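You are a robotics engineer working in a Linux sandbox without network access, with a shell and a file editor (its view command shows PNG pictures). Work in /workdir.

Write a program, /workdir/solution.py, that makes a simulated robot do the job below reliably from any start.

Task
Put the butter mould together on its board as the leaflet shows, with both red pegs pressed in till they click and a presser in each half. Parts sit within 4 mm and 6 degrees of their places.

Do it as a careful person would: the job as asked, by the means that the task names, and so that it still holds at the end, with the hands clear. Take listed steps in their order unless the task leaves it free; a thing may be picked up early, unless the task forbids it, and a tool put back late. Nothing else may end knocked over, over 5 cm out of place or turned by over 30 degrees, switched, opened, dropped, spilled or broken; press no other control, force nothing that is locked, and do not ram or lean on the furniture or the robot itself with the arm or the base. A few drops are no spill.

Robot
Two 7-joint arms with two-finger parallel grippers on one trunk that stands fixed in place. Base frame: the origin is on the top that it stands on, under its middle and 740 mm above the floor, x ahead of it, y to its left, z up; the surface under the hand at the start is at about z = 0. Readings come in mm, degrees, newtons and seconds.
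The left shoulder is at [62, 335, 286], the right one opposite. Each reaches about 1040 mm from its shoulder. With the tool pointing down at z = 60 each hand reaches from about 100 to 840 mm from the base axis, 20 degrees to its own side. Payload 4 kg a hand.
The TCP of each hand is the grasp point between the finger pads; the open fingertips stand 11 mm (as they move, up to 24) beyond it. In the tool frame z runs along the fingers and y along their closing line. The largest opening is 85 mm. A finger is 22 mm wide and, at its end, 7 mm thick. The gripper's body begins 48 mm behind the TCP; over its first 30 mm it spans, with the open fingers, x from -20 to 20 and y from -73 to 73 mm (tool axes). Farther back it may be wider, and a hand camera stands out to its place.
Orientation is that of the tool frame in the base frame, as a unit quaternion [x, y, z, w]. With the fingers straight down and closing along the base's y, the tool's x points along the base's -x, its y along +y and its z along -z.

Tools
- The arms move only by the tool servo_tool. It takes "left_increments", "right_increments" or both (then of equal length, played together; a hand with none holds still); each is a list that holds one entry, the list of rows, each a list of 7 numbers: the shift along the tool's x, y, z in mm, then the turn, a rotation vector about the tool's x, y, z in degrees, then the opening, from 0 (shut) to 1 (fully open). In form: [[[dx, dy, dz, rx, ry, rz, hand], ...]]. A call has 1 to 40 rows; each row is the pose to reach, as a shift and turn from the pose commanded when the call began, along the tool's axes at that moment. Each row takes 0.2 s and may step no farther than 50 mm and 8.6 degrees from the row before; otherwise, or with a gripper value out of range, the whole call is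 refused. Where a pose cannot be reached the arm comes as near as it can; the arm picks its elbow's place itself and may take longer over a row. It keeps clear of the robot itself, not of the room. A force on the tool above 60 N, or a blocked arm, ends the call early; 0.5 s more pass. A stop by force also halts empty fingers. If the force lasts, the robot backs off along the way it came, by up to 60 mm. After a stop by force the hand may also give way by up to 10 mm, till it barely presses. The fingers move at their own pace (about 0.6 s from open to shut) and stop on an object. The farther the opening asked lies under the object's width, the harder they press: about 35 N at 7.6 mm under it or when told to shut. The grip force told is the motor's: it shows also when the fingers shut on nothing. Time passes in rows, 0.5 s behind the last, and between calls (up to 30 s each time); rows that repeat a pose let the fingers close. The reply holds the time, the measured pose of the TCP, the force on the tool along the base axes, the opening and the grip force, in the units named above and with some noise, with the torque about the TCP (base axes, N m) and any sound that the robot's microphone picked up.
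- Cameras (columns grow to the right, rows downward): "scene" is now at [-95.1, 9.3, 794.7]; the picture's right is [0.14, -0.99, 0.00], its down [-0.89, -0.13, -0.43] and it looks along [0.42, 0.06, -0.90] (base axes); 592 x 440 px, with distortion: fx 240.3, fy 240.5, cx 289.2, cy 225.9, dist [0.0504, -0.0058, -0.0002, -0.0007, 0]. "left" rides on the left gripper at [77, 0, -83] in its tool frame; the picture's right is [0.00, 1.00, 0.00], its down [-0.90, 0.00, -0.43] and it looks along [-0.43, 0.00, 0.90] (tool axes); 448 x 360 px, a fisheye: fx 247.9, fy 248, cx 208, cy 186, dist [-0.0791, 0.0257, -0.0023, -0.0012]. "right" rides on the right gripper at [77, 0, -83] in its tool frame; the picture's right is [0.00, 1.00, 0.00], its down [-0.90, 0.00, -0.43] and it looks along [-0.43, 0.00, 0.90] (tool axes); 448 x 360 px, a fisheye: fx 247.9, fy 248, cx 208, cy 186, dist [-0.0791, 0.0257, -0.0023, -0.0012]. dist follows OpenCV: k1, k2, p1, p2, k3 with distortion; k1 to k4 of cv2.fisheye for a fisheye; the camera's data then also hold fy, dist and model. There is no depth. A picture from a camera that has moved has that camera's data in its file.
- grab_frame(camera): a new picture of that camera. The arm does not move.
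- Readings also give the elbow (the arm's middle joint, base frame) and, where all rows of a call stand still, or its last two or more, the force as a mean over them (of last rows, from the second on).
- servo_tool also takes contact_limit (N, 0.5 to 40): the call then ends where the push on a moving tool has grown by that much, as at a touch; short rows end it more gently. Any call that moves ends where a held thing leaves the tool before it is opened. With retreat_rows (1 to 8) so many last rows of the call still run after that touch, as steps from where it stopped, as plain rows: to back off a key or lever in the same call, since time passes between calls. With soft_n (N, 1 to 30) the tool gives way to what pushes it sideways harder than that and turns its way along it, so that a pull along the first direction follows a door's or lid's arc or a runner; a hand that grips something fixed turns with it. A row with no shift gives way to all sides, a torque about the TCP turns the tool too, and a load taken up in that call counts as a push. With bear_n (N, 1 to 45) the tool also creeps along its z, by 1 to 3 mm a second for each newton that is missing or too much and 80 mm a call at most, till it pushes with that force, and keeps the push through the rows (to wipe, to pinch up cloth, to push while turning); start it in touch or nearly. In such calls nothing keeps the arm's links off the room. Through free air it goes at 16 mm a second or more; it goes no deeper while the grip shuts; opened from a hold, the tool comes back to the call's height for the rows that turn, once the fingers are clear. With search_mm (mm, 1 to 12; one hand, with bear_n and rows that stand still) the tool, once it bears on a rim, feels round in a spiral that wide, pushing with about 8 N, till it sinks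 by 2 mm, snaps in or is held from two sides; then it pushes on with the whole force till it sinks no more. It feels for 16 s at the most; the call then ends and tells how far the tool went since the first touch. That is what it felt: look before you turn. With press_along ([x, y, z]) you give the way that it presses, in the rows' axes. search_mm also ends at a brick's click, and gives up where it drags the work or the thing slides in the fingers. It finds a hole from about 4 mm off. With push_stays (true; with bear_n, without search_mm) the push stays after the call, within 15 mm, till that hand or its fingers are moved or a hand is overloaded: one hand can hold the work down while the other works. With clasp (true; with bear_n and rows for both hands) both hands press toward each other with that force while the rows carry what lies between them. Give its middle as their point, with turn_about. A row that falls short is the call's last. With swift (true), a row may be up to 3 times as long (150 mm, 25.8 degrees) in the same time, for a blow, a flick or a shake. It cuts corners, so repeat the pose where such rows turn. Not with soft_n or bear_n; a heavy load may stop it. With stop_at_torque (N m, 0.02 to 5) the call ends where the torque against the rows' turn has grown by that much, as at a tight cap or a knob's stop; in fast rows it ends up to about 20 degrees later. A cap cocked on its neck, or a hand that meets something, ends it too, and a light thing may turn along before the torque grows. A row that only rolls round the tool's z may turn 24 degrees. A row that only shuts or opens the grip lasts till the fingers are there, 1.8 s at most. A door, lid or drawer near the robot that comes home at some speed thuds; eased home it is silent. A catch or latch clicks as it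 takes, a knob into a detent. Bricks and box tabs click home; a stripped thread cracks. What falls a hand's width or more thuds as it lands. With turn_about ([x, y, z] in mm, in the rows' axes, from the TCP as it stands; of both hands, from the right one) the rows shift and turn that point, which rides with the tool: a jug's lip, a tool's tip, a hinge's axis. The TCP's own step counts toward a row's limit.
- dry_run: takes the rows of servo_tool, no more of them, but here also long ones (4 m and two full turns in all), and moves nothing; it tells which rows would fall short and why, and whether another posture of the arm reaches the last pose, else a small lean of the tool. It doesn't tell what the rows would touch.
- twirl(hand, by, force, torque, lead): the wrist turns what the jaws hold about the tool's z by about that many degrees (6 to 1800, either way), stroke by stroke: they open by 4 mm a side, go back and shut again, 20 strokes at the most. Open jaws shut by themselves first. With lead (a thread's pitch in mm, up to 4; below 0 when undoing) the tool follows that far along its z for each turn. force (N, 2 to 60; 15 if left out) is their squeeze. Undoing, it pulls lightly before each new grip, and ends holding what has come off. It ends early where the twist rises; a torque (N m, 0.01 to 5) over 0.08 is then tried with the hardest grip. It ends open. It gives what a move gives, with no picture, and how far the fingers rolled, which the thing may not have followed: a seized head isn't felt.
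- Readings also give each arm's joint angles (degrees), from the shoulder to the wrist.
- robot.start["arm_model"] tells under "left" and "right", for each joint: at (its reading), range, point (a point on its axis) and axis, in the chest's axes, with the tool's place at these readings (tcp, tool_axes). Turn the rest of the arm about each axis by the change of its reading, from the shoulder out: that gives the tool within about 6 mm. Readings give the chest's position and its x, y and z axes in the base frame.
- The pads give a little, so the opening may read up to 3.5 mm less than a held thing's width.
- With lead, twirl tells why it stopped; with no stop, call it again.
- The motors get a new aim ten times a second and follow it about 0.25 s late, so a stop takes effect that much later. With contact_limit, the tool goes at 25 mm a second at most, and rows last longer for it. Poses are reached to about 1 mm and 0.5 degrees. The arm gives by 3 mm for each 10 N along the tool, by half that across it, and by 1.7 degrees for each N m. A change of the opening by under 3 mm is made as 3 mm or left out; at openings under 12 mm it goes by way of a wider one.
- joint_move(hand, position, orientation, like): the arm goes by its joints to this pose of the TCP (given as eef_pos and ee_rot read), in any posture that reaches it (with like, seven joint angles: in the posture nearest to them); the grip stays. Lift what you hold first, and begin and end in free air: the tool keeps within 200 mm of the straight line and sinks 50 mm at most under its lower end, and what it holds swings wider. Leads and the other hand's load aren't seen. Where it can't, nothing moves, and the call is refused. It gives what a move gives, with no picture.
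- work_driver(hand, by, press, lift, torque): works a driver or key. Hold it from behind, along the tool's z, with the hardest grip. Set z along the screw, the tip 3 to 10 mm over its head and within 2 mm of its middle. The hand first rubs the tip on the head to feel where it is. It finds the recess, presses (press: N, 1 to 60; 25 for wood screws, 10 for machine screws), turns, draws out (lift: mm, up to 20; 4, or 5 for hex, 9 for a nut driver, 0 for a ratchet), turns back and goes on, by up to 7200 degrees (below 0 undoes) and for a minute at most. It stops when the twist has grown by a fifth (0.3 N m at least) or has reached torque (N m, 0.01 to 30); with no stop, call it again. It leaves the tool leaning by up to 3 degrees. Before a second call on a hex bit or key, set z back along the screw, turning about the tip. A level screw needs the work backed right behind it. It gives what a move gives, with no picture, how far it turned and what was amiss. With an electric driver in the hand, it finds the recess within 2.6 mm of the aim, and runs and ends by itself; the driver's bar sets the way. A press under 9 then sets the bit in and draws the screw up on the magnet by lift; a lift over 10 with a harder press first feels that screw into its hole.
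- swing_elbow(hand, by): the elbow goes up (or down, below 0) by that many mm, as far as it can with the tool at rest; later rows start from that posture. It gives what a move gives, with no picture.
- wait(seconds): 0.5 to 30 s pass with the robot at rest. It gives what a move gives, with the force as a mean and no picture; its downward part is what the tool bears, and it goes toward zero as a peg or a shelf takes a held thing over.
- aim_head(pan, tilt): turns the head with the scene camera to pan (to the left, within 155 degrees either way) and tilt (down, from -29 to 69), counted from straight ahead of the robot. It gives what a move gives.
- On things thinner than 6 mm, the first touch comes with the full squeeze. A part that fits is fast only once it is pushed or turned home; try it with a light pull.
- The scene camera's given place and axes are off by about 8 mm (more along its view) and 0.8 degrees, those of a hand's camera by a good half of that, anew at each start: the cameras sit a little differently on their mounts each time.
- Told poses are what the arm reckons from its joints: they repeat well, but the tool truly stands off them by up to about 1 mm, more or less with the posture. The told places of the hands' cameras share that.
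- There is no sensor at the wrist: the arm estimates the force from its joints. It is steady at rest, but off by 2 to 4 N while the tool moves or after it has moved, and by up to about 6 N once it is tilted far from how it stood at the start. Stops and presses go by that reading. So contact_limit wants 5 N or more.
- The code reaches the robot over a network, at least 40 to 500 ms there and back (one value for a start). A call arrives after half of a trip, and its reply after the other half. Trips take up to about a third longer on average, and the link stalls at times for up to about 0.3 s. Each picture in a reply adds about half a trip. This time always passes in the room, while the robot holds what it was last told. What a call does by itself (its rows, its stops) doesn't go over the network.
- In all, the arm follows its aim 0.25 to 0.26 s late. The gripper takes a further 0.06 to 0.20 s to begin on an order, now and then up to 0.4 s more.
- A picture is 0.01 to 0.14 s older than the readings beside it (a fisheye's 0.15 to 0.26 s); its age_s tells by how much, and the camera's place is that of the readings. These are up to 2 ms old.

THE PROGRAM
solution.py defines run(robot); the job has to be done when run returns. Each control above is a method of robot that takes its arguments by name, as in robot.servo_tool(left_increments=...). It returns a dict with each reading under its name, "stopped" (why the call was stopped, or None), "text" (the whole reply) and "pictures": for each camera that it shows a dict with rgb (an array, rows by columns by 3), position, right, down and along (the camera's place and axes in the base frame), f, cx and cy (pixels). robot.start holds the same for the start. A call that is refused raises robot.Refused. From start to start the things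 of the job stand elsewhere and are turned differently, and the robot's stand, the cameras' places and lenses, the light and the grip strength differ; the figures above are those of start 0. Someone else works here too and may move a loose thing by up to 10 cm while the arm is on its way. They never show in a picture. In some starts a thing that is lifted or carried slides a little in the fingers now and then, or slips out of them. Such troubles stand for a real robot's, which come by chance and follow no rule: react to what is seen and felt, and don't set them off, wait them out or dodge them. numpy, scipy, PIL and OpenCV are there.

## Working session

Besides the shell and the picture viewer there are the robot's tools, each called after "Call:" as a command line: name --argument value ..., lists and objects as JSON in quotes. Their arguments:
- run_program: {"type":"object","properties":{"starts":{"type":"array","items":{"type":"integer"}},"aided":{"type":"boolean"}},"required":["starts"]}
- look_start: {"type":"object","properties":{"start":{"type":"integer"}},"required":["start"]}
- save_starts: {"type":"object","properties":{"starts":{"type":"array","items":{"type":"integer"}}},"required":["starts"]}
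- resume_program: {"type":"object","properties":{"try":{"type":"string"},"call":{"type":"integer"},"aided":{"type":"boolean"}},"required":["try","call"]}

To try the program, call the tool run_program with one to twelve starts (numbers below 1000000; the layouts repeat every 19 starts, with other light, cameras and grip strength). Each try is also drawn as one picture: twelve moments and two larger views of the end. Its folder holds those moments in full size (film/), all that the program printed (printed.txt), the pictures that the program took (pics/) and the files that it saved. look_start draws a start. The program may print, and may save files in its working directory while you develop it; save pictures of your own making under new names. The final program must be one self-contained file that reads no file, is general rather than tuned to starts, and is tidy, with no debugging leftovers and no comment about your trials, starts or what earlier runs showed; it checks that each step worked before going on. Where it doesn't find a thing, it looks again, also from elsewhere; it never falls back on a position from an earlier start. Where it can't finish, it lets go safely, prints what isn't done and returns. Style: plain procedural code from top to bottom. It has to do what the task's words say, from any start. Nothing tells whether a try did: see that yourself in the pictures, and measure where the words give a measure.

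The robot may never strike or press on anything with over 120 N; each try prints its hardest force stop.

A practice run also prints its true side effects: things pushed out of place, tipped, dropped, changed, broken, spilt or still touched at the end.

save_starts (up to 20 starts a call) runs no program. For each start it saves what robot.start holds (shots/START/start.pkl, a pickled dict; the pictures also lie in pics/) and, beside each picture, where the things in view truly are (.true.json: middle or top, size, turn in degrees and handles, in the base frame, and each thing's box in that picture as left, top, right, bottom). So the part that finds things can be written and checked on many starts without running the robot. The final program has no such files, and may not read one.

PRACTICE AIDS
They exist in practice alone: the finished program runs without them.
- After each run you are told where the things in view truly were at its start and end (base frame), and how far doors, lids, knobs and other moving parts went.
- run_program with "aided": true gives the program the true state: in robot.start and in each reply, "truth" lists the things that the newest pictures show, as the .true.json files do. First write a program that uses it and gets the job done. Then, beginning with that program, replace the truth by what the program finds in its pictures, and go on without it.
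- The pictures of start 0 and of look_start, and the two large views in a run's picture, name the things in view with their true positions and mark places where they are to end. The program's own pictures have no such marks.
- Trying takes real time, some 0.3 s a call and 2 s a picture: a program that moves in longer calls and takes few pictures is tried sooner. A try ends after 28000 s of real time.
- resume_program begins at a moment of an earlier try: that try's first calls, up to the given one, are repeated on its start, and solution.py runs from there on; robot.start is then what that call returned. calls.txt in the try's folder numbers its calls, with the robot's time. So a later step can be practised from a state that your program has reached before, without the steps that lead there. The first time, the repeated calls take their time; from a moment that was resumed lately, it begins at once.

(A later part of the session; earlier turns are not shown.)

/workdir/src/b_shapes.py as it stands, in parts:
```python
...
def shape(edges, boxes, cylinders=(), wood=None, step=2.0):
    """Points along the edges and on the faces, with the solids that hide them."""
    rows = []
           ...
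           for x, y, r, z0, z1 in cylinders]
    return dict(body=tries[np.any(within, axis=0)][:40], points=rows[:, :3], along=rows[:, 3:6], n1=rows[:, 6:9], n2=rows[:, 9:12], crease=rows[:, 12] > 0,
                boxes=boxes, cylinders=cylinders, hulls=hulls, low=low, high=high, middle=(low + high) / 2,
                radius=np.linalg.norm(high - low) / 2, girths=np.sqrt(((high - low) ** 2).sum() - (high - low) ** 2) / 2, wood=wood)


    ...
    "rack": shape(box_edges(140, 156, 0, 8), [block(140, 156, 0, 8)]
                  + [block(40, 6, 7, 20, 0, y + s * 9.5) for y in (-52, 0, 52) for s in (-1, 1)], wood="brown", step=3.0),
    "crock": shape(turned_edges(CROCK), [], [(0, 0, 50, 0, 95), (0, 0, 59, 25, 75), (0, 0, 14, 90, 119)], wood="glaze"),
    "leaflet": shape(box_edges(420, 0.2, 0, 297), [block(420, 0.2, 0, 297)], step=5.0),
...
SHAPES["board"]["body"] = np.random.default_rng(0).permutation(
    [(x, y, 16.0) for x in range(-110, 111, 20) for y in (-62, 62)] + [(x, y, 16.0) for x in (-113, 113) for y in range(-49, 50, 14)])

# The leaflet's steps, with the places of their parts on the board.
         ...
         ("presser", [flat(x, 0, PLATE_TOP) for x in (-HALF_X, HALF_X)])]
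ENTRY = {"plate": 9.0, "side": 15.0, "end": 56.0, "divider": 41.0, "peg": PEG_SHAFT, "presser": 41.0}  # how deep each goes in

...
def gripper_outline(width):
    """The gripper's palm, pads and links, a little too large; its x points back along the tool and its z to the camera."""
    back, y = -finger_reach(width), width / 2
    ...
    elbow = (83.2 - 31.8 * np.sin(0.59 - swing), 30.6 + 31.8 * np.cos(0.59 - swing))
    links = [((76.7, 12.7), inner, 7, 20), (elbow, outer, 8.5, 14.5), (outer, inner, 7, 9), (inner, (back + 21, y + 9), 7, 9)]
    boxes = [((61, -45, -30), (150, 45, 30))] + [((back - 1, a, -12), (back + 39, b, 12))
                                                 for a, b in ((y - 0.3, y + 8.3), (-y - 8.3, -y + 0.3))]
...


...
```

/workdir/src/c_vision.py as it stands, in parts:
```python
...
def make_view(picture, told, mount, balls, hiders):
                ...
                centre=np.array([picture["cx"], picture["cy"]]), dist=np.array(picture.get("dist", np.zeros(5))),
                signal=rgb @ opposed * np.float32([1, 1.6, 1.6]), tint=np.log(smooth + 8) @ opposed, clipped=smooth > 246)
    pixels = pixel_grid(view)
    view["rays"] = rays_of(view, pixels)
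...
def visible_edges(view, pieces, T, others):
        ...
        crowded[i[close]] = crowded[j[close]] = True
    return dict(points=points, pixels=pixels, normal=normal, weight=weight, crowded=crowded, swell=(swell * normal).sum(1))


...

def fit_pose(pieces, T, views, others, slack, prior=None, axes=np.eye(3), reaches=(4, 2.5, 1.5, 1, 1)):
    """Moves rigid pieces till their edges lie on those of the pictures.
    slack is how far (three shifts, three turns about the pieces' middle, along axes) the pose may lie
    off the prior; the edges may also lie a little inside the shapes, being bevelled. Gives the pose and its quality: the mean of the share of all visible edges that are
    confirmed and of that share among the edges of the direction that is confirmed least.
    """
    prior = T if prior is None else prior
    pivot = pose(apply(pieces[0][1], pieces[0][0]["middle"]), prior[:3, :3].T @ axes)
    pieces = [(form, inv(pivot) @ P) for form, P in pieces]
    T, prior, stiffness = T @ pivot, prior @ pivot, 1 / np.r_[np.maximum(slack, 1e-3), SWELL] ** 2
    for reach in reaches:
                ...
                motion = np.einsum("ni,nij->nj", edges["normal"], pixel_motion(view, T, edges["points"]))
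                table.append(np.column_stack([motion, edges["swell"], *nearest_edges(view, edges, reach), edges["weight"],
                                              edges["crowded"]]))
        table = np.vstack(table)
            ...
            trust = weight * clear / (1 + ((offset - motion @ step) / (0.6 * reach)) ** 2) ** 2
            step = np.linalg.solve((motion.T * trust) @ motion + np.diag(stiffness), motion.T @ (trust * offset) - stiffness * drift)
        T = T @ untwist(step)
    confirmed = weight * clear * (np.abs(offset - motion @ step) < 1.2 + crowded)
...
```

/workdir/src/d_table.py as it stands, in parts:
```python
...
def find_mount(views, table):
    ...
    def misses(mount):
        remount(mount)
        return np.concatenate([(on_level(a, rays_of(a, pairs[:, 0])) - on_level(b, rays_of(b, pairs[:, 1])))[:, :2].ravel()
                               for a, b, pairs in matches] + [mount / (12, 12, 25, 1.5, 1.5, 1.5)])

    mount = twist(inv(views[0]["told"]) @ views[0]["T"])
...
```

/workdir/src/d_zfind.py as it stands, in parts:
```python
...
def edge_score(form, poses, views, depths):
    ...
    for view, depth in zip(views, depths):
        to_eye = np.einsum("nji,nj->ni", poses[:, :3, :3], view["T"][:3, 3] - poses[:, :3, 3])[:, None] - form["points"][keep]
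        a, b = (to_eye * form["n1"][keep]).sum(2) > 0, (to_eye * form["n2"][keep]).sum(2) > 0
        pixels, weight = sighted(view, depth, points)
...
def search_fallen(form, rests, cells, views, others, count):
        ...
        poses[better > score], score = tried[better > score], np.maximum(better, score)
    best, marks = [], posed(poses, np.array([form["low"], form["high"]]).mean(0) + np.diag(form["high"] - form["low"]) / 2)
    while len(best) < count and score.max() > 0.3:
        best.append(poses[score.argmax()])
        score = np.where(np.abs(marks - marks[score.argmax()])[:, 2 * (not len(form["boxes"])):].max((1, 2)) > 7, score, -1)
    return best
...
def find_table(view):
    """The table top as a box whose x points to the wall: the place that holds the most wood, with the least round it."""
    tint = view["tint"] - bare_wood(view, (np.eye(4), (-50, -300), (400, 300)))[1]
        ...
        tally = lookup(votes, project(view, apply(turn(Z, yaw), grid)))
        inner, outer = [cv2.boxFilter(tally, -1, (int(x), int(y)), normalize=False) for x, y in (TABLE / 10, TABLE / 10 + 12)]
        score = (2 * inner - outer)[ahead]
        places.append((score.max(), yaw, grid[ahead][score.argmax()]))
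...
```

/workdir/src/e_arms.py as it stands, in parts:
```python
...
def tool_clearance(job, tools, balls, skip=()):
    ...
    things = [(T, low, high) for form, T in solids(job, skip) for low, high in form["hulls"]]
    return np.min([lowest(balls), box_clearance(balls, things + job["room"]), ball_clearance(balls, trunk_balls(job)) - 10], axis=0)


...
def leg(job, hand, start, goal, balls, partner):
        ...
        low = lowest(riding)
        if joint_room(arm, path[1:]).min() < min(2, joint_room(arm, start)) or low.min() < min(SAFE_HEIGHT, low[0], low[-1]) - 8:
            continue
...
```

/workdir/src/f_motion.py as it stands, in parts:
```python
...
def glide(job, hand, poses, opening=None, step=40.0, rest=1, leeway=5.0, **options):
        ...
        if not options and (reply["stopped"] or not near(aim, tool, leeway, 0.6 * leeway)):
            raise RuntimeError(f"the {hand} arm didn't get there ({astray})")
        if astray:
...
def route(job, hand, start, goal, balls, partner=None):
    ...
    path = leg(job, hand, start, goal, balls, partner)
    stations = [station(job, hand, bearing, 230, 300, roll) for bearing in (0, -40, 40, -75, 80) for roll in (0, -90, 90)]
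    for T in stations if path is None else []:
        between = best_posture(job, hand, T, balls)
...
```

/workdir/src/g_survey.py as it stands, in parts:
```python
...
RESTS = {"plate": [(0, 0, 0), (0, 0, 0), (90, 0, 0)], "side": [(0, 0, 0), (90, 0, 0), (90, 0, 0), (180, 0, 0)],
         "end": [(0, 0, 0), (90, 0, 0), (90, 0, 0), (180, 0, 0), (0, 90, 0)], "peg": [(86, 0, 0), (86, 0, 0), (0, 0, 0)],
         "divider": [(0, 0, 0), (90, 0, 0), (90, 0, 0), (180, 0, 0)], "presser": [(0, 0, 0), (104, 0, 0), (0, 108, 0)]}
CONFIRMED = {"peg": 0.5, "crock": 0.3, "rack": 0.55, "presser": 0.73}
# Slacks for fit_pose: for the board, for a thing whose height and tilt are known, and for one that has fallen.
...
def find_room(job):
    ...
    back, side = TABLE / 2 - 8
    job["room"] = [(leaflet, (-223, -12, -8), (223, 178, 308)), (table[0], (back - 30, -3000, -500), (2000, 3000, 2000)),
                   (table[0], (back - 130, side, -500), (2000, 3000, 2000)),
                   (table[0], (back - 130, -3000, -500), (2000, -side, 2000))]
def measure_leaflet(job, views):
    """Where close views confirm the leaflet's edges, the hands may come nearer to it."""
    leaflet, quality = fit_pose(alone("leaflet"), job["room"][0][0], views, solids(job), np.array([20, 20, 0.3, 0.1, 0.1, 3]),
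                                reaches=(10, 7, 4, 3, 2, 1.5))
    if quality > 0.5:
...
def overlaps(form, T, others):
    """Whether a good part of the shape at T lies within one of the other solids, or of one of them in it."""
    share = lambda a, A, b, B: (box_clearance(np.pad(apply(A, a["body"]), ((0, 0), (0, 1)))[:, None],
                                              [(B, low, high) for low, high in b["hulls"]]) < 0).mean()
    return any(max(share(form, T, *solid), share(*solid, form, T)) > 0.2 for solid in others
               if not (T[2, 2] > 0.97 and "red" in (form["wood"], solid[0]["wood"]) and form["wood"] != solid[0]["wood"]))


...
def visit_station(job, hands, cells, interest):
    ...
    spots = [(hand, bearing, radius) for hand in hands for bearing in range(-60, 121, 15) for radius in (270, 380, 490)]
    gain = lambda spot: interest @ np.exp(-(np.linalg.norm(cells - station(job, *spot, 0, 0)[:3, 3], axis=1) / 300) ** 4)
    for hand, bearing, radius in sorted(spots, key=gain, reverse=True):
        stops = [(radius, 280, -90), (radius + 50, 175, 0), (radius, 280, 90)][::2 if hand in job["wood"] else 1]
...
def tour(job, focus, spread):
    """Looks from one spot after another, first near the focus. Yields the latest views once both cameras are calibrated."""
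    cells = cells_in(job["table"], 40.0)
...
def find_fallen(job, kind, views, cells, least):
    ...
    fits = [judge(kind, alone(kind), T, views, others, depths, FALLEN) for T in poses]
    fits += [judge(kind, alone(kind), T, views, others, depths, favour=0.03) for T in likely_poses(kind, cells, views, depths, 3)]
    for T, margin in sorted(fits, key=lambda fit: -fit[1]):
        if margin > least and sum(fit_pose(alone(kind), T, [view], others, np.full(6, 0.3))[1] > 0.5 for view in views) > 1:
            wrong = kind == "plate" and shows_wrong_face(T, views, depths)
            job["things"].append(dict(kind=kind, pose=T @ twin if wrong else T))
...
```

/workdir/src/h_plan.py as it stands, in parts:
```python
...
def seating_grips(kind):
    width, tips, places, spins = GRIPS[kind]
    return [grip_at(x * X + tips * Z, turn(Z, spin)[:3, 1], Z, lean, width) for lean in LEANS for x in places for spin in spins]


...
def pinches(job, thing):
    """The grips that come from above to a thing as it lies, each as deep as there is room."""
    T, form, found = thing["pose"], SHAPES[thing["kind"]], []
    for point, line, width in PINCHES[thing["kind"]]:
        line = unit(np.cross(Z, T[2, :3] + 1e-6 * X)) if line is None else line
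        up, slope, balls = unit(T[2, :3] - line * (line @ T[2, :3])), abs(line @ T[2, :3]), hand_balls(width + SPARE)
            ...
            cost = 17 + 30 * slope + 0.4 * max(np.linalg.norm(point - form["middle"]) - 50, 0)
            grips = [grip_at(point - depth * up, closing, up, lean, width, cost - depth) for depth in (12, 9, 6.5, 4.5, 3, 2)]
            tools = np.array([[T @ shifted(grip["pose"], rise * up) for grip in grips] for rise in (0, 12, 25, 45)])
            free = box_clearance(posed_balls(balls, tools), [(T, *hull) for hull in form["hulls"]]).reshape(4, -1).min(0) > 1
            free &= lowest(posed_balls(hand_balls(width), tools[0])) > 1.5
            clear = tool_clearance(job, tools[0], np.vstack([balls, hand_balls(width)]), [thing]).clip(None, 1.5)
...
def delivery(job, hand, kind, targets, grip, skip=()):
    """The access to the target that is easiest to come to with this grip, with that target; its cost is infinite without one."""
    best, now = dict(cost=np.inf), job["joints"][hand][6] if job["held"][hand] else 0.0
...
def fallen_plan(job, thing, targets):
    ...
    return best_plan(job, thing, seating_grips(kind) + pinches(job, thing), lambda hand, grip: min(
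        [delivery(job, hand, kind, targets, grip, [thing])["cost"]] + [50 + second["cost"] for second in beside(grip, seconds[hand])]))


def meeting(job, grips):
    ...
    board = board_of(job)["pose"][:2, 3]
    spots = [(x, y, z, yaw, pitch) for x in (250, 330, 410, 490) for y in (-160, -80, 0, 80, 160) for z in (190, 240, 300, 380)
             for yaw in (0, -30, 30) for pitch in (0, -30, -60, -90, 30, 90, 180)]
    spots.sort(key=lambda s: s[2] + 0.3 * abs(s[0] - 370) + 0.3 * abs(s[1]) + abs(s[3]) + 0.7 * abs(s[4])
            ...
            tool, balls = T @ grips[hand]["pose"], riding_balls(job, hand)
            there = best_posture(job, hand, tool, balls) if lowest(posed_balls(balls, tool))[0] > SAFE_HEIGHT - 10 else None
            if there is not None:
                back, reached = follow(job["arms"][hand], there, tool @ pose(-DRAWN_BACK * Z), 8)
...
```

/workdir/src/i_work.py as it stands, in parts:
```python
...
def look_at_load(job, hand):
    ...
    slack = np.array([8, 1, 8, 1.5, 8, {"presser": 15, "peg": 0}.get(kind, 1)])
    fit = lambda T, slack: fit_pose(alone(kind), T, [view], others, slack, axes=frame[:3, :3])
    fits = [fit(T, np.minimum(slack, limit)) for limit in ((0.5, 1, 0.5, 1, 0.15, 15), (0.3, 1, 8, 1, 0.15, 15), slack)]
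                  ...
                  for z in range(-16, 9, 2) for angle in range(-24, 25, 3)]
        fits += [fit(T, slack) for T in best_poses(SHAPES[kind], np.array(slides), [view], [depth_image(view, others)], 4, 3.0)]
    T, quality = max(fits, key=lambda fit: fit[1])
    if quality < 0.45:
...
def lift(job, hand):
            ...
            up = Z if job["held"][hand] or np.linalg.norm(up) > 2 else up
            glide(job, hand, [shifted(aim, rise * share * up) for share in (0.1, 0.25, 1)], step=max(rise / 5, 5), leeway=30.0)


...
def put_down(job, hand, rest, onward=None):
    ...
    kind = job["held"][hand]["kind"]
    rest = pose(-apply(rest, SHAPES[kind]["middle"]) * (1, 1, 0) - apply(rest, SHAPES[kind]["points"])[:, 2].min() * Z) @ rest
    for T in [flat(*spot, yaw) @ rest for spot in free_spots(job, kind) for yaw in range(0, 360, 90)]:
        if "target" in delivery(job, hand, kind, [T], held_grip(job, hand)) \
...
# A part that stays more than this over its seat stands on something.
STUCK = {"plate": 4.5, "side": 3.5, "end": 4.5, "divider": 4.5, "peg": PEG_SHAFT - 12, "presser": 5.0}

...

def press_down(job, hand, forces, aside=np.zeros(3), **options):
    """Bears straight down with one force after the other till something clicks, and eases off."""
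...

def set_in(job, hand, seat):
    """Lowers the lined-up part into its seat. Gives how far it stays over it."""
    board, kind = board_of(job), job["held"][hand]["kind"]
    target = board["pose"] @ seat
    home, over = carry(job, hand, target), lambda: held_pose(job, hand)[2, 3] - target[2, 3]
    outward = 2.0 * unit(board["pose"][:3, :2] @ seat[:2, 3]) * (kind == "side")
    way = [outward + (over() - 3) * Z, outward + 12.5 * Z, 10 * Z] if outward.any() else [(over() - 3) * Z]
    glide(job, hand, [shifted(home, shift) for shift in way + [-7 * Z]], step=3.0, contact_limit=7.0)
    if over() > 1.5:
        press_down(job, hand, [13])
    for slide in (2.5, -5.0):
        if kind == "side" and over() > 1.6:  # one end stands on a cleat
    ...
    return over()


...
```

```bash
cd /workdir; cat > /tmp/e1.py <<'EOF'
exec(open('/workdir/dev/ed.py').read())
B,C,D,F,E,M,G,H,I='src/b_shapes.py src/c_vision.py src/d_table.py src/d_zfind.py src/e_arms.py src/f_motion.py src/g_survey.py src/h_plan.py src/i_work.py'.split()
sub(B,'''    return dict(body=tries[np.any(within, axis=0)][:40], points=rows[:, :3], along=rows[:, 3:6], n1=rows[:, 6:9], n2=rows[:, 9:12], crease=rows[:, 12] > 0,
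                boxes=boxes, cylinders=cylinders, hulls=hulls, low=low, high=high, middle=(low + high) / 2,
                radius=np.linalg.norm(high - low) / 2, girths=np.sqrt(((high - low) ** 2).sum() - (high - low) ** 2) / 2, wood=wood)
''','''    squares = (high - low) ** 2 / 4
    return dict(points=rows[:, :3], along=rows[:, 3:6], n1=rows[:, 6:9], n2=rows[:, 9:12], crease=rows[:, 12] > 0,
                body=tries[np.any(within, axis=0)][:40], boxes=boxes, cylinders=cylinders, hulls=hulls, wood=wood,
                low=low, high=high, middle=(low + high) / 2, radius=np.sqrt(squares.sum()),
                girths=np.sqrt(squares.sum() - squares))
''')
sub(B,'''"""Points along the edges and on the faces, with the solids that hide them."""''','''"""Points along the edges and within the body, with the solids that hide them."""''')
sub(B,'''for s in (-1, 1)], wood="brown", step=3.0),''','''for s in (-1, 1)],
                  wood="brown", step=3.0),''')
sub(B,'''for y in (-62, 62)] + [(x, y, 16.0) for x''','''for y in (-62, 62)]
    + [(x, y, 16.0) for x''')
sub(B,'''ENTRY = {"plate": 9.0, "side": 15.0, "end": 56.0, "divider": 41.0, "peg": PEG_SHAFT, "presser": 41.0}  # how deep each goes in''','''# How deep each goes in.
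ENTRY = {"plate": 9.0, "side": 15.0, "end": 56.0, "divider": 41.0, "peg": PEG_SHAFT, "presser": 41.0}''')
sub(B,'''"""The gripper's palm, pads and links, a little too large; its x points back along the tool and its z to the camera."""''','''"""The gripper's palm, pads and links, a little too large; x points back along the tool and z to the camera."""''')
sub(B,'''(elbow, outer, 8.5, 14.5), (outer, inner, 7, 9), (inner''','''(elbow, outer, 8.5, 14.5), (outer, inner, 7, 9),
             (inner''')
sub(C,'''np.float32([1, 1.6, 1.6]), tint=np.log(smooth + 8) @ opposed, clipped''','''np.float32([1, 1.6, 1.6]), tint=np.log(smooth + 8) @ opposed,
                clipped''')
sub(C,'''weight=weight, crowded=crowded, swell=''','''weight=weight, crowded=crowded,
                swell=''')
sub(C,'''    off the prior; the edges may also lie a little inside the shapes, being bevelled. Gives the pose and its quality: the mean of the share of all visible edges that are
    confirmed and of that share among the edges of the direction that is confirmed least.
''','''    off T; the edges may also lie a little inside the shapes, being bevelled. Gives the pose and its
    quality: the mean of the share of all visible edges that are confirmed and of that share among the
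    edges of the direction that is confirmed least.
''')
sub(C,'''others, slack, prior=None, axes''','''others, slack, axes''')
sub(C,'''    prior = T if prior is None else prior
    pivot = pose(apply(pieces[0][1], pieces[0][0]["middle"]), prior[:3, :3].T @ axes)
''','''    pivot = pose(apply(pieces[0][1], pieces[0][0]["middle"]), T[:3, :3].T @ axes)
''')
sub(C,'''T, prior, stiffness = T @ pivot, prior @ pivot, 1''','''T, prior, stiffness = T @ pivot, T @ pivot, 1''')
sub(C,'''*nearest_edges(view, edges, reach), edges["weight"],
                                              edges["crowded"]]))''','''*nearest_edges(view, edges, reach),
                                              edges["weight"], edges["crowded"]]))''')
sub(C,'''np.diag(stiffness), motion.T @ (trust''','''np.diag(stiffness),
                                   motion.T @ (trust''')
sub(D,'''        return np.concatenate([(on_level(a, rays_of(a, pairs[:, 0])) - on_level(b, rays_of(b, pairs[:, 1])))[:, :2].ravel()
                               for a, b, pairs in matches] + [mount / (12, 12, 25, 1.5, 1.5, 1.5)])
''','''        apart = [on_level(a, rays_of(a, pairs[:, 0])) - on_level(b, rays_of(b, pairs[:, 1])) for a, b, pairs in matches]
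        return np.concatenate([shifts[:, :2].ravel() for shifts in apart] + [mount / (12, 12, 25, 1.5, 1.5, 1.5)])
''')
sub(F,'''        to_eye = np.einsum("nji,nj->ni", poses[:, :3, :3], view["T"][:3, 3] - poses[:, :3, 3])[:, None] - form["points"][keep]
''','''        eyes = np.einsum("nji,nj->ni", poses[:, :3, :3], view["T"][:3, 3] - poses[:, :3, 3])
        to_eye = eyes[:, None] - form["points"][keep]
''')
sub(F,'''    best, marks = [], posed(poses, np.array([form["low"], form["high"]]).mean(0) + np.diag(form["high"] - form["low"]) / 2)
''','''    marks = form["middle"] + np.diag(form["high"] - form["low"]) / 2
    best, marks = [], posed(poses, marks if len(form["boxes"]) else marks[2:])
''')
sub(F,'''marks[score.argmax()])[:, 2 * (not len(form["boxes"])):].max((1, 2))''','''marks[score.argmax()]).max((1, 2))''')
sub(F,'''"""The table top as a box whose x points to the wall: the place that holds the most wood, with the least round it."""''','''"""The table top as a box whose x points to the wall: the place with the most wood in it and the least round it."""''')
sub(F,'''normalize=False) for x, y in (TABLE''','''normalize=False)
                        for x, y in (TABLE''')
sub(E,'''things + job["room"]), ball_clearance(balls, trunk''','''things + job["room"]),
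                   ball_clearance(balls, trunk''')
sub(E,'''min(2, joint_room(arm, start)) or low.min()''','''min(2, joint_room(arm, start)) \\
                or low.min()''')
sub(M,'''230, 300, roll) for bearing in (0, -40''','''230, 300, roll)
                for bearing in (0, -40''')
sub(G,'''(180, 0, 0), (0, 90, 0)], "peg": [(86, 0, 0), (86, 0, 0), (0, 0, 0)],
         "divider": [(0, 0, 0), (90, 0, 0), (90, 0, 0), (180, 0, 0)], "presser": [(0, 0, 0), (104, 0, 0), (0, 108, 0)]}''','''(180, 0, 0), (0, 90, 0)],
         "divider": [(0, 0, 0), (90, 0, 0), (90, 0, 0), (180, 0, 0)], "peg": [(86, 0, 0), (86, 0, 0), (0, 0, 0)],
         "presser": [(0, 0, 0), (104, 0, 0), (0, 108, 0)]}''')
sub(G,'''(223, 178, 308)), (table[0], (back - 30''','''(223, 178, 308)),
                   (table[0], (back - 30''')
sub(G,'''solids(job), np.array([20, 20, 0.3, 0.1, 0.1, 3]),
                                reaches''','''solids(job),
                                np.array([20, 20, 0.3, 0.1, 0.1, 3]), reaches''')
sub(G,'''    return any(max(share(form, T, *solid), share(*solid, form, T)) > 0.2 for solid in others
               if not (T[2, 2] > 0.97 and "red" in (form["wood"], solid[0]["wood"]) and form["wood"] != solid[0]["wood"]))
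''','''    pegged = lambda solid: T[2, 2] > 0.97 and (form["wood"] == "red") != (solid[0]["wood"] == "red")
    return any(max(share(form, T, *solid), share(*solid, form, T)) > 0.2 for solid in others if not pegged(solid))
''')
sub(G,'''"""Whether a good part of the shape at T lies within one of the other solids, or of one of them in it."""''','''"""Whether the shape at T and one of the other solids lie well within each other, as only an upright peg may."""''')
sub(G,'''    gain = lambda spot: interest @ np.exp(-(np.linalg.norm(cells - station(job, *spot, 0, 0)[:3, 3], axis=1) / 300) ** 4)
''','''    distances = lambda spot: np.linalg.norm(cells - station(job, *spot, 0, 0)[:3, 3], axis=1)
    gain = lambda spot: interest @ np.exp(-(distances(spot) / 300) ** 4)
''')
sub(G,'''"""Looks from one spot after another, first near the focus. Yields the latest views once both cameras are calibrated."""''','''"""Looks from spot after spot, first near the focus. Yields the latest views once both cameras are calibrated."""''')
sub(G,'''favour=0.03) for T in likely''','''favour=0.03)
             for T in likely''')
sub(G,'''        if margin > least and sum(fit_pose(alone(kind), T, [view], others, np.full(6, 0.3))[1] > 0.5 for view in views) > 1:
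''','''        if margin > least and sum(shows(view, T) for view in views) > 1:
''')
sub(G,'''    for T, margin in sorted(fits, key=lambda fit: -fit[1]):
''','''    shows = lambda view, T: fit_pose(alone(kind), T, [view], others, np.full(6, 0.3))[1] > 0.5
    for T, margin in sorted(fits, key=lambda fit: -fit[1]):
''')
sub(H,'''Z, lean, width) for lean in LEANS for x in places''','''Z, lean, width)
            for lean in LEANS for x in places''')
sub(H,'''width, cost - depth) for depth in''','''width, cost - depth)
                     for depth in''')
sub(H,'''            free = box_clearance(posed_balls(balls, tools), [(T, *hull) for hull in form["hulls"]]).reshape(4, -1).min(0) > 1
''','''            free = box_clearance(posed_balls(balls, tools), hulls).reshape(4, -1).min(0) > 1
''')
sub(H,'''SHAPES[thing["kind"]], []
    for point''','''SHAPES[thing["kind"]], []
    hulls = [(T, *hull) for hull in form["hulls"]]
    for point''')
sub(H,'''"""The access to the target that is easiest to come to with this grip, with that target; its cost is infinite without one."""''','''"""The target that is easiest to come to with this grip, with its access; the cost is infinite without one."""''')
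sub(H,'''[thing])["cost"]] + [50 + second''','''[thing])["cost"]]
        + [50 + second''')
sub(H,'''(-160, -80, 0, 80, 160) for z in (190, 240, 300, 380)
             for yaw in''','''(-160, -80, 0, 80, 160)
             for z in (190, 240, 300, 380) for yaw in''')
sub(H,'''            there = best_posture(job, hand, tool, balls) if lowest(posed_balls(balls, tool))[0] > SAFE_HEIGHT - 10 else None
''','''            high = lowest(posed_balls(balls, tool))[0] > SAFE_HEIGHT - 10
            there = best_posture(job, hand, tool, balls) if high else None
''')
sub(I,'''        fits += [fit(T, slack) for T in best_poses(SHAPES[kind], np.array(slides), [view], [depth_image(view, others)], 4, 3.0)]
''','''        slides = best_poses(SHAPES[kind], np.array(slides), [view], [depth_image(view, others)], 4, 3.0)
        fits += [fit(T, slack) for T in slides]
''')
sub(I,'''            glide(job, hand, [shifted(aim, rise * share * up) for share in (0.1, 0.25, 1)], step=max(rise / 5, 5), leeway=30.0)
''','''            poses = [shifted(aim, rise * share * up) for share in (0.1, 0.25, 1)]
            glide(job, hand, poses, step=max(rise / 5, 5), leeway=30.0)
''')
sub(I,'''    rest = pose(-apply(rest, SHAPES[kind]["middle"]) * (1, 1, 0) - apply(rest, SHAPES[kind]["points"])[:, 2].min() * Z) @ rest
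''','''    middle, bottom = apply(rest, SHAPES[kind]["middle"]), apply(rest, SHAPES[kind]["points"])[:, 2].min()
    rest = shifted(rest, (-middle[0], -middle[1], -bottom))
''')
fn(I,'press_down','''
def press_down(job, hand, forces, **options):
    """Bears straight down with one force after the other till something clicks, and eases off."""
    clicks = job["clicks"]
    for force in forces:
        if job["clicks"] == clicks:
            down = (job["aim"][hand][:3, :3].T @ -Z).tolist()
            glide(job, hand, [job["aim"][hand]], step=1.0, rest=9, bear_n=force, press_along=down, **options)
            job["aim"][hand] = shifted(job["tool"][hand], -GIVE * job["force"][hand][2] * Z)
    glide(job, hand, [job["tool"][hand]], step=5.0, leeway=30.0)
''')
fn(I,'set_in','''
def set_in(job, hand, seat):
    """Lowers the lined-up part into its seat. Gives how far it stays over it."""
    board, kind = board_of(job), job["held"][hand]["kind"]
    target = board["pose"] @ seat
    home, over = carry(job, hand, target), lambda: held_pose(job, hand)[2, 3] - target[2, 3]
    ways = [[(over() - 3) * Z, -7 * Z]]
    if kind == "side":  # it comes down clear of the plate; if an end stands on a cleat, it is shifted lengthwise
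        outward, along = 2.0 * unit(board["pose"][:3, :2] @ seat[:2, 3]), 2.5 * target[:3, 0]
        ways = [[outward + (over() - 3) * Z, outward + 12.5 * Z, 10 * Z, -7 * Z]]
        ways += [[11 * Z, shift + 11 * Z, shift - 7 * Z] for shift in (along, -along)]
    for way in ways:
        glide(job, hand, [shifted(home, shift) for shift in way], step=3.0, contact_limit=7.0)
        if over() > 1.5:
            press_down(job, hand, [13])
        if not 1.6 < over() < 9:
            break
    if over() > STUCK[kind]:
        press_down(job, hand, [13], search_mm=4)
    if kind == "peg" and over() < STUCK[kind]:
        press_down(job, hand, [20, 25, 25, 30])
    return over()
''')
sub(M,'''raise RuntimeError(f"the {hand} arm didn't get there ({astray})")''','''raise RuntimeError(f"the {hand} arm didn't get there ({astray.split(';')[0]})")''')
EOF
python3 /tmp/e1.py; grep -n "prior=" src/*.py dev/dbg.py dev/stub.py; awk 'length>120 {print FILENAME":"FNR": "$0}' src/*.py; sh dev/build.sh; grep -h "Trouble" runs/02*/printed.txt | sort | uniq -c | sort -rn | cut -c1-260 | head -20
```

```text
2055 solution.py
     14 Trouble: the plate isn't where it was.
     14 Trouble: no hand can take the end.
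      5 Trouble: no clear way for the right arm.
      5 Trouble: dev drop.
      2 Trouble: the right arm didn't get there (stopped in row 6 (right hand): the held thing left the tool; the commanded pose is now the measured one).
      2 Trouble: the presser has been moved.
      2 Trouble: the left arm didn't get there (stopped in row 9 (left hand): the held thing left the tool; the commanded pose is now the measured one).
      2 Trouble: the left arm didn't get there (stopped in row 5 (left hand): the held thing left the tool; the commanded pose is now the measured one).
      2 Trouble: the left arm didn't get there (stopped in row 4 (left hand): the held thing left the tool; the commanded pose is now the measured one).
      1 Trouble: the side isn't seen in its seat.
      1 Trouble: the right arm didn't get there (stopped in row 9 (right hand): the held thing left the tool; the commanded pose is now the measured one).
      1 Trouble: the right arm didn't get there (stopped in row 7 (right hand): the held thing left the tool; the commanded pose is now the measured one).
      1 Trouble: the right arm didn't get there (stopped in row 33 (right hand): the held thing left the tool; the commanded pose is now the measured one).
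      1 Trouble: the right arm didn't get there (stopped in row 14 (right hand): the held thing left the tool; the commanded pose is now the measured one).
      1 Trouble: the right arm didn't get there (stopped in row 11 (right hand): the held thing left the tool; the commanded pose is now the measured one).
      1 Trouble: the presser isn't where it was.
      1 Trouble: the peg isn't seen in its seat.
      1 Trouble: the left arm didn't get there (stopped in row 7 (left hand): the held thing left the tool; the commanded pose is now the measured one).
      1 Trouble: the left arm didn't get there (stopped in row 3 (left hand): the held thing left the tool; the commanded pose is now the measured one).
      1 Trouble: the fingers didn't get hold of the peg.
```

```bash
cd /workdir; cat > dev/bias.py <<'EOF'
_set_in = set_in
_B = [3.0, -3.0]
def set_in(job, hand, seat):
    if job["held"][hand]["kind"] == "side" and _B:
        seat = seat @ pose(_B.pop() * X)
    return _set_in(job, hand, seat)
_fill = fill
def fill(job, kind, place):
    if kind == "end": raise TimeoutError("dev stop")
    return _fill(job, kind, place)
EOF
cat src/[a-z]*_*.py dev/dbg.py dev/bias.py > solution.py
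```

```text
(no output)
```

Call:
run_program --starts '[1,4]' --aided true

```text
start 1: the program ran to its end; ended at 436 s after 217 calls; force stops 0; side effects: none; picture: runs/026_start1/film.png
truly, at the start (base frame, mm): mould board middle [303.0, 385.0, 14.0], turned 173.0 degrees; carved plate middle [470.0, 160.0, 8.0], turned 62.0 degrees; long side board middle [173.0, 147.0, 36.0], turned -129.0 degrees; thick end board middle [632.0, 444.0, 28.0], turned 14.0 degrees; butter presser middle [40.0, 213.0, 34.0], turned -169.0 degrees; long side board middle [213.0, 114.0, 36.0], turned -129.0 degrees; thick end board middle [528.0, 266.0, 28.0], turned -33.0 degrees; butter presser middle [-11.0, -157.0, 34.0], turned -53.0 degrees; thin divider middle [132.0, 179.0, 28.0], turned -129.0 degrees; locking peg middle [138.0, -52.0, 50.0], turned -149.0 degrees; locking peg middle [164.0, -95.0, 50.0], turned -149.0 degrees; leaflet middle [584.0, -32.0, 133.0], turned -140.0 degrees; draining rack middle [173.0, 147.0, 10.0], turned -129.0 degrees; peg block middle [151.0, -73.0, 23.0], turned -149.0 degrees
truly, at the end (base frame, mm): mould board middle [302.0, 383.0, 14.0], turned 172.0 degrees; carved plate middle [302.0, 383.0, 28.0], turned 171.0 degrees; long side board middle [298.0, 352.0, 48.0], turned -9.0 degrees; thick end board middle [632.0, 444.0, 28.0], turned 14.0 degrees; butter presser middle [40.0, 213.0, 34.0], turned -169.0 degrees; long side board middle [307.0, 415.0, 48.0], turned -9.0 degrees; thick end board middle [528.0, 266.0, 28.0], turned -33.0 degrees; butter presser middle [-11.0, -157.0, 34.0], turned -53.0 degrees; thin divider middle [132.0, 180.0, 28.0], turned -129.0 degrees; locking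 peg middle [138.0, -52.0, 50.0], turned -149.0 degrees; locking peg middle [164.0, -95.0, 50.0], turned -149.0 degrees; draining rack middle [173.0, 147.0, 10.0], turned -129.0 degrees; cream crock middle [212.0, -382.0, 59.0], turned -135.0 degrees; peg block middle [151.0, -73.0, 23.0], turned -149.0 degrees; leaflet middle [584.0, -32.0, 133.0], turned -140.0 degrees
Trouble: the left arm didn't get there (stopped in row 7 (left hand): the held thing left the tool).
Trouble: the side isn't seen in its seat.
Giving up: dev stop.
Not done: end, end, divider, peg, peg, presser, presser

start 4: the program ran to its end; ended at 244 s after 126 calls; force stops 0; side effects: none; picture: runs/026_start4/film.png
truly, at the start (base frame, mm): mould board middle [206.0, 155.0, 14.0], turned -80.0 degrees; carved plate middle [352.0, -31.0, 8.0], turned 101.0 degrees; long side board middle [205.0, -192.0, 36.0], turned -88.0 degrees; thick end board middle [334.0, 238.0, 28.0], turned -97.0 degrees; butter presser middle [315.0, -529.0, 34.0], turned 174.0 degrees; long side board middle [257.0, -190.0, 36.0], turned -88.0 degrees; thick end board middle [309.0, 432.0, 28.0], turned -44.0 degrees; butter presser middle [421.0, -296.0, 34.0], turned 120.0 degrees; thin divider middle [153.0, -194.0, 28.0], turned -88.0 degrees; locking peg middle [302.0, -431.0, 50.0], turned -63.0 degrees; locking peg middle [347.0, -409.0, 50.0], turned -63.0 degrees; leaflet middle [571.0, -23.0, 133.0], turned -92.0 degrees; cream crock middle [570.0, -470.0, 59.0], turned -90.0 degrees; peg block middle [324.0, -420.0, 23.0], turned -63.0 degrees; butter crock middle [570.0, 370.0, 59.0], turned -90.0 degrees
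truly, at the end (base frame, mm): mould board middle [206.0, 155.0, 14.0], turned -80.0 degrees; carved plate middle [206.0, 155.0, 28.0], turned 100.0 degrees; long side board middle [175.0, 150.0, 51.0], turned -80.0 degrees; thick end board middle [334.0, 238.0, 28.0], turned -97.0 degrees; butter presser middle [315.0, -529.0, 34.0], turned 174.0 degrees; long side board middle [238.0, 160.0, 48.0], turned -80.0 degrees; thick end board middle [309.0, 432.0, 28.0], turned -44.0 degrees; butter presser middle [421.0, -296.0, 34.0], turned 120.0 degrees; thin divider middle [152.0, -194.0, 28.0], turned -88.0 degrees; locking peg middle [302.0, -431.0, 50.0], turned -63.0 degrees; locking peg middle [347.0, -409.0, 50.0], turned -63.0 degrees; peg block middle [324.0, -420.0, 23.0], turned -63.0 degrees; draining rack middle [204.0, -192.0, 10.0], turned -88.0 degrees; leaflet middle [571.0, -23.0, 133.0], turned -92.0 degrees; cream crock middle [570.0, -470.0, 59.0], turned -90.0 degrees
Giving up: dev stop.
Not done: end, end, divider, peg, peg, presser, presser
```

```bash
cd /workdir; for s in 1 4; do echo == $s; grep -E "set_in|press_down|is_seated|servo_tool|PRINT" runs/026_start$s/trace.txt | cut -c1-210; done
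```

```text
== 1
[48] servo_tool left {} STOP: stopped in row 7 (left hand): the held thing left the tool;  pos [470.9 161.6 156.1] F [0.1 1.5 0.3] w 28.8 []
[48] PRINT Trouble: the left arm didn't get there (stopped in row 7 (left hand): the held thing left the tool).
[88] servo_tool left {'contact_limit': 7.0} STOP: stopped in row 9 (left hand): the force on the tool changed  pos [305.3 384.3  45.4] F [-0.8  0.4  1.9] w 50.4 []
[88] set_in over 0.0 (4.1s)
[91] is_seated plate True q[0.95, 0.94] [ 0.1  0.2  0.2  0.1 -0.1 -0.2] (0.0s)
[112] servo_tool left {'contact_limit': 7.0} STOP: stopped in row 12 (left hand): the force on the tool changed pos [331.6 413.1  75.5] F [-0.3  0.8 -0.4] w 11.9 []
[113] servo_tool left {'bear_n': 13} STOP:  pos [331.3 413.9  75.6] F [-1.4  1.7 12.1] w 11.9 []
[114] press_down eased: z 75.6 F [-0.1  1.9  3.4] (5.9s)
[115] servo_tool left {'contact_limit': 7.0} STOP: stopped in row 9 (left hand): the force on the tool changed  pos [327.5 413.9  75.5] F [ 0.3  0.8 -1.2] w 11.9 []
[116] servo_tool left {'bear_n': 13} STOP:  pos [328.  414.2  75.6] F [-1.5  0.9 13.6] w 11.9 []
[117] press_down eased: z 75.6 F [-0.4  0.7  4.9] (6.0s)
[118] servo_tool left {'contact_limit': 7.0} STOP: stopped in row 8 (left hand): the force on the tool changed  pos [333.9 413.7  77.9] F [ 0.9 -0.9  0.4] w 11.9 []
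[119] servo_tool left {'bear_n': 13} STOP:  pos [333.8 413.6  77.9] F [-1.  -1.5 12.2] w 11.9 []
[120] press_down eased: z 77.9 F [-0.1 -1.1  6.8] (5.8s)
[121] servo_tool left {'bear_n': 13, 'search_mm': 4} STOP:  pos [338.2 408.3  75.7] F [1.7 1.1 6.7] w 11.9 []
[122] press_down eased: z 75.7 F [2.4 2.5 3.1] (36.5s)
[122] set_in over 3.4 (65.3s)
[125] is_seated side False q[0.38, 0.54] [-7.   1.1  5.6  0.4  1.4 -0.8] (0.1s)
[125] PRINT Trouble: the side isn't seen in its seat.
[141] is_seated plate True q[0.86, 0.86] [ 0.1 -0.4  1.1 -2.  -0.2 -0.5] (0.2s)
[179] servo_tool left {'contact_limit': 7.0} STOP: stopped in row 12 (left hand): the force on the tool changed pos [288.8 415.9  74.5] F [0.7 1.1 2.1] w 11.9 []
[180] servo_tool left {'bear_n': 13} STOP:  pos [288.9 416.   74.5] F [-0.3  1.1 13.5] w 11.9 []
[181] press_down eased: z 74.5 F [1.1 1.3 2. ] (5.3s)
[182] servo_tool left {'contact_limit': 7.0} STOP: stopped in row 10 (left hand): the force on the tool changed pos [285.3 416.8  74.6] F [-0.2  0.9 -0.2] w 11.9 []
[183] servo_tool left {'bear_n': 13} STOP:  pos [285.4 416.9  74.6] F [-1.4  0.8 11.7] w 11.9 []
[184] press_down eased: z 74.6 F [-0.5  0.8  2.4] (6.0s)
[185] servo_tool left {'contact_limit': 7.0} STOP: stopped in row 12 (left hand): the force on the tool changed pos [291.5 415.9  71.2] F [-0.3  0.6  1.4] w 11.9 []
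[185] set_in over 0.1 (23.9s)
[188] is_seated side True q[0.67, 0.73] [-1.2 -0.5  0.2 -0.3  0.7 -0.2] (0.1s)
[214] servo_tool left {'contact_limit': 7.0} STOP: stopped in row 13 (left hand): the force on the tool changed pos [318.7 348.6  71.5] F [ 1.4  0.2 -0.2] w 11.9 []
[214] set_in over -0.0 (5.0s)
[217] is_seated side True q[0.83, 0.84] [-0.2 -1.2 -0.7 -0.1  0.1 -0. ] (0.1s)
[217] PRINT Giving up: dev stop.
[217] PRINT Not done: end, end, divider, peg, peg, presser, presser
== 4
[62] servo_tool right {'contact_limit': 7.0} STOP: stopped in row 10 (right hand): the force on the tool change pos [205.9 155.7  42.8] F [ 0.8 -0.2  1. ] w 50.4 []
[62] set_in over -0.2 (3.8s)
[65] is_seated plate True q[0.91, 0.93] [ 0.3 -0.3  0.6  0.5  0.4  0.3] (0.0s)
[90] servo_tool left {'contact_limit': 7.0} STOP: stopped in row 12 (left hand): the force on the tool changed pos [241.4 139.3  75. ] F [0.6 0.  2. ] w 12.0 []
[91] servo_tool left {'bear_n': 13} STOP:  pos [241.5 139.1  75. ] F [-0.2  2.3 11.2] w 12.0 []
[92] press_down eased: z 75.0 F [0.5 1.4 5.3] (5.9s)
[93] servo_tool left {'contact_limit': 7.0} STOP: stopped in row 10 (left hand): the force on the tool changed pos [241.2 141.9  71.2] F [0.6 0.7 0.8] w 12.0 []
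[93] set_in over -0.4 (14.0s)
[96] is_seated side True q[0.86, 0.86] [-0.2 -0.4 -0.2 -0.2  0.1  0. ] (0.1s)
[115] servo_tool left {'contact_limit': 7.0} STOP: stopped in row 12 (left hand): the force on the tool changed pos [178.6 131.5  76.4] F [1.4 0.8 1.7] w 12.0 []
[116] servo_tool left {'bear_n': 13} STOP:  pos [178.2 131.4  76.2] F [ 0.3  1.3 11.5] w 12.0 []
[117] press_down eased: z 76.2 F [0.5 0.8 5.6] (5.8s)
[118] servo_tool left {'contact_limit': 7.0} STOP: stopped in row 9 (left hand): the force on the tool changed  pos [178.8 134.5  76.3] F [ 0.2 -1.1  1.5] w 12.0 []
[119] servo_tool left {'bear_n': 13} STOP:  pos [178.8 134.4  76.3] F [-0.6  1.2 14.1] w 12.0 []
[120] press_down eased: z 76.3 F [0.2 0.3 2.4] (6.4s)
[121] servo_tool left {'contact_limit': 7.0} STOP: stopped in row 9 (left hand): the force on the tool changed  pos [179.2 129.4  76.2] F [1.2 1.8 1.8] w 12.0 []
[122] servo_tool left {'bear_n': 13} STOP:  pos [179.2 129.2  76.1] F [ 0.   2.5 11.7] w 12.0 []
[123] press_down eased: z 76.1 F [0.4 2.  5.7] (6.1s)
[123] set_in over 2.2 (29.6s)
[126] is_seated side True q[0.61, 0.71] [-0.5 -0.6  2.5 -0.4 -0.1  0.6] (0.1s)
[126] PRINT Giving up: dev stop.
[126] PRINT Not done: end, end, divider, peg, peg, presser, presser
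```

```bash
cd /workdir; python3 - <<'EOF'
import re,glob,collections
d=collections.defaultdict(list)
for f in sorted(glob.glob('runs/01[6-9]*/trace.txt')+glob.glob('runs/02[0-5]*/trace.txt')):
    L=open(f).read().split('\n')
    for i,l in enumerate(L):
        m=re.search(r'set_in over (\S+)',l)
        if m:
            for l2 in L[i+1:i+8]:
                k=re.search(r'is_seated (\w+) (\w+)',l2)
                if k: d[k[1]].append(float(m[1])); break
for k,v in d.items(): print(k,len(v),sorted(v)[:4],sorted(v)[-10:])
EOF
grep -E "servo_tool|press_down|set_in|is_seated" runs/025_start12/trace.txt | grep -E "^\[18[0-9]\]" | cut -c1-200
```

```text
plate 25 [-0.7, -0.5, -0.4, -0.2] [0.1, 0.2, 0.3, 0.3, 0.3, 0.4, 0.5, 0.5, 0.5, 0.7]
side 50 [-0.8, -0.8, -0.7, -0.6] [0.8, 0.8, 0.8, 0.9, 1.2, 1.5, 1.5, 2.8, 3.1, 3.4]
end 47 [-0.8, -0.4, -0.4, -0.4] [0.7, 0.7, 0.7, 0.7, 0.8, 0.8, 0.8, 1.0, 2.3, 2.8]
divider 23 [-1.5, -1.2, -1.0, -0.9] [-0.2, -0.2, -0.1, -0.0, -0.0, 0.0, 0.2, 0.2, 0.2, 1.1]
peg 43 [-5.0, -3.9, -3.6, -3.6] [-0.2, 0.0, 0.2, 0.4, 0.4, 0.6, 1.1, 1.1, 1.9, 2.1]
presser 46 [-1.3, -1.0, -0.9, -0.9] [1.4, 1.4, 1.4, 1.4, 1.7, 1.7, 1.8, 1.8, 1.8, 3.3]
[180] servo_tool right {'contact_limit': 7.0} STOP: stopped in row 12 (right hand): the force on the tool change pos [174.6 165.9  74.3] F [-1.2 -0.2  0.1] w 12.0 []
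[181] servo_tool right {'bear_n': 13} STOP:  pos [174.5 166.   74.3] F [-1.4 -3.8 13.6] w 12.0 []
[182] press_down eased: z 74.3 F [-0.9 -1.5  7.8] (7.7s)
[183] servo_tool right {'bear_n': 10} STOP:  pos [173.9 165.2  74.1] F [0.2 1.6 8.2] w 12.0 []
[184] press_down eased: z 74.4 F [0.3 1.5 4. ] (8.1s)
[185] servo_tool right {'bear_n': 10} STOP:  pos [174.3 166.1  74.2] F [-1.5 -3.6  8.9] w 12.0 []
[186] press_down eased: z 74.2 F [-1.2 -2.1  5.6] (9.2s)
[186] set_in over 3.1 (30.3s)
[189] is_seated side False q[0.7, 0.8] [-2.9 -0.1  3.6 -0.1  2.   0.2] (0.1s)
```

```bash
cd /workdir; grep -H -A6 -E "set_in over (2\.[38]|3\.[34])" runs/01[6-9]*/trace.txt runs/02[0-5]*/trace.txt | grep -E "set_in|is_seated|PRINT" | cut -c1-170; cat dev/lib.py | head -70
```

```text
runs/017_start0/trace.txt:[85] set_in over 2.8 (12.1s)
runs/017_start0/trace.txt-[88] is_seated side True q[0.67, 0.75] [-2.5  0.3  2.6 -0.2  1.7 -0.1] (0.1s)
runs/018_start1/trace.txt:[158] set_in over 2.3 (22.0s)
runs/018_start1/trace.txt-[161] is_seated end True q[0.82, 0.8] [-0.1  0.3  0.   0.2  0.2 -0.1] (0.1s)
runs/018_start4/trace.txt:[351] set_in over 3.3 (105.2s)
runs/018_start4/trace.txt-[354] is_seated presser True q[0.39, 0.7] [-0.9  1.1  0.1 -0.  -1.2  1.7] (0.1s)
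runs/020_start3/trace.txt:[212] set_in over 2.8 (22.4s)
runs/020_start3/trace.txt-[215] is_seated end True q[0.91, 0.9] [ 0.2 -0.4 -0.4 -0.1  0.2  0.3] (0.1s)
runs/021_start10/trace.txt:[150] set_in over 3.4 (28.1s)
runs/021_start10/trace.txt-[154] is_seated side True q[0.82, 0.83] [ 0.3 -1.   0.4  0.   0.3 -0. ] (0.1s)
import glob,pickle,json,sys,time
for _f in sorted(glob.glob('/workdir/src/[a-y]*_*.py')): exec(compile(open(_f).read(),_f,'exec'))
np.set_printoptions(precision=2,suppress=True,linewidth=200)
CAMT=pose((77,0,-83),Rotation.from_matrix(np.column_stack([(0,1,0),(-.902,0,-.4316),(-.4316,0,.902)])).as_matrix())
def draw(view,items,others=[],sc=2,crop=None,grip=False,gain=1.0):
    im=cv2.resize(np.ascontiguousarray(view['rgb'][:,:,::-1]),None,fx=sc,fy=sc,interpolation=cv2.INTER_CUBIC)
    if gain!=1: im=(255*(im/255)**(1/gain)).astype(np.uint8)
    allp=[]
    if grip:
        uv=np.stack(np.meshgrid(np.arange(448),np.arange(360)),-1).reshape(-1,2).astype(float)
        f,T=view['hiders'][0]; m=np.isfinite(ray_entries(f,T,view['T'][:3,3],rays_of(view,uv))).reshape(360,448)
        m=cv2.resize(m.astype(np.uint8),None,fx=sc,fy=sc,interpolation=cv2.INTER_NEAREST); im[cv2.morphologyEx(m,cv2.MORPH_GRADIENT,np.ones((2,2)))>0]=(255,0,255)
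    for k,(pieces,T) in enumerate(items):
        oth=others+[(f,TT@P) for j,(pc,TT) in enumerate(items) if j!=k for f,P in pc]
        e=visible_edges(view,pieces,T,oth)
        if len(e['points'])<1: continue
        off,cl=nearest_edges(view,e,1)
        for p,o,c,cr in zip(e['pixels'],off,cl,e['crowded']):
            col=(255,200,0) if cr else (0,255,0) if abs(o)<1.2 and c>.3 else (0,0,255)
            q=((p+.5)*sc-.5); cv2.circle(im,(int(round(q[0]*16)),int(round(q[1]*16))),12,col,-1,cv2.LINE_AA,4)
        allp.append(e['pixels'])
    if crop and allp:
        a=np.vstack(allp); c=((a.min(0)+a.max(0))/2*sc).astype(int); im=cv2.copyMakeBorder(im,crop,crop,crop,crop,0)[c[1]+crop//2:c[1]+crop//2+crop,c[0]+crop//2:c[0]+crop//2+crop]
    return im
def stack(ims,cols,out='/workdir/dev/m.png',labels=None):
    H=max(i.shape[0] for i in ims);W=max(i.shape[1] for i in ims)
    ims=[cv2.copyMakeBorder(i,0,H-i.shape[0]+2,0,W-i.shape[1]+2,0) for i in ims]
    for i,l in zip(ims,labels or []): cv2.putText(i,str(l),(3,14),0,.5,(0,255,255),1)
    while len(ims)%cols: ims.append(np.zeros_like(ims[0]))
    cv2.imwrite(out,np.vstack([np.hstack(ims[i:i+cols]) for i in range(0,len(ims),cols)]))
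def one(k): return [(SHAPES[k],np.eye(4))]
def readlog(folder):
    out=[]
    with open(folder+'/log.pkl','rb') as f:
        while True:
            try: out.append(pickle.load(f))
            except EOFError: return out

class _R: pass
def job_for(start):
    r=_R(); r.start=pickle.load(open(f'/workdir/shots/{start%19}/start.pkl','rb')); return new_job(r)
def logview(job,e,mount=None):
    job['joints']=dict(e['joints']); c=e['camera']
    if c!='scene': job['tool'][c]=e['tool']; job['width'][c]=e['width']
    if mount is not None: job['mount'][c]=mount
    v=view_of(job,c,e['picture']); v['rgb']=np.asarray(e['picture']['rgb']); v['tool']=e['tool']; return v
KIND={"mould board":"board","carved plate":"plate","long side board":"side","thick end board":"end","thin divider":"divider","locking peg":"peg","butter presser":"presser","draining rack":"rack","peg block":"block","leaflet":"leaflet","cream crock":"crock","butter crock":"jar"}
def truths(lists):
    out={}
    for L in lists:
        for t in L or []:
            out[(t['name'],tuple(t['centre']))]=(KIND[t['name']],flat(*t['centre'][:2],t['foot_top_z'][0],t['yaw']))
    return list(out.values())
SURVEYS=sorted(glob.glob('/workdir/runs/00[67]_start*'))
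def start_of(f): return int(f.split('start')[-1])
def truth_job(s):
    job=job_for(s); find_room(job)
    ls=[json.load(open(f))['things'] for f in glob.glob(f'/workdir/shots/{s%19}/pics/*.true.json')]
    for f in SURVEYS:
        if start_of(f)%19==s%19: ls+=[e['truth'] for e in readlog(f)]
    for k,T in truths(ls):
        if k!='leaflet': job['things'].append(dict(kind='crock' if k=='jar' else k,pose=T))
    return job
def replay(e):
    import copy
    job=copy.deepcopy(e['state']); job['robot']=None; job.setdefault('tried',dict(left=[],right=[]))
    v=view_of(job,e['camera'],e['picture']); v['rgb']=np.asarray(e['picture']['rgb'])
    if 'table' in job: add_clues(v,bare_wood(v,job['table'],job['wood'].get(e['camera']))[1])
    return job,v
def items_of(job):
```

```bash
cd /workdir; cat > /tmp/e2.py <<'EOF'
exec(open('/workdir/dev/ed.py').read())
I='src/i_work.py'
fn(I,'set_in','''
def set_in(job, hand, seat):
    """Lowers the lined-up part into its seat, a side first clear of the plate. Gives how far it stays over it."""
    board, kind = board_of(job), job["held"][hand]["kind"]
    target = board["pose"] @ seat
    home, over = carry(job, hand, target), lambda: held_pose(job, hand)[2, 3] - target[2, 3]
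    outward = 2.0 * unit(board["pose"][:3, :2] @ seat[:2, 3])
    way = [outward + (over() - 3) * Z, outward + 12.5 * Z, 10 * Z] if kind == "side" else [(over() - 3) * Z]
    glide(job, hand, [shifted(home, shift) for shift in way + [-7 * Z]], step=3.0, contact_limit=7.0)
    if over() > 1.5:
        press_down(job, hand, [13])
    for slide in (5.0, -10.0):
        if kind == "side" and 1.6 < over() < 9:  # an end stands on a cleat, and is slid off it
            feel_to(job, hand, shifted(job["aim"][hand], slide * target[:3, 0] - Z), step=1.5, limit=10.0)
            press_down(job, hand, [13])
    if kind != "side" and over() > STUCK[kind]:
        press_down(job, hand, [13], search_mm=4)
    if kind == "peg" and over() < STUCK[kind]:
        press_down(job, hand, [20, 25, 25, 30])
    return over()
''')
sub(I,'"side": 3.5,','"side": 2.1,')
EOF
python3 /tmp/e2.py; cat src/[a-z]*_*.py dev/dbg.py dev/bias.py > solution.py
```

```text
(no output)
```

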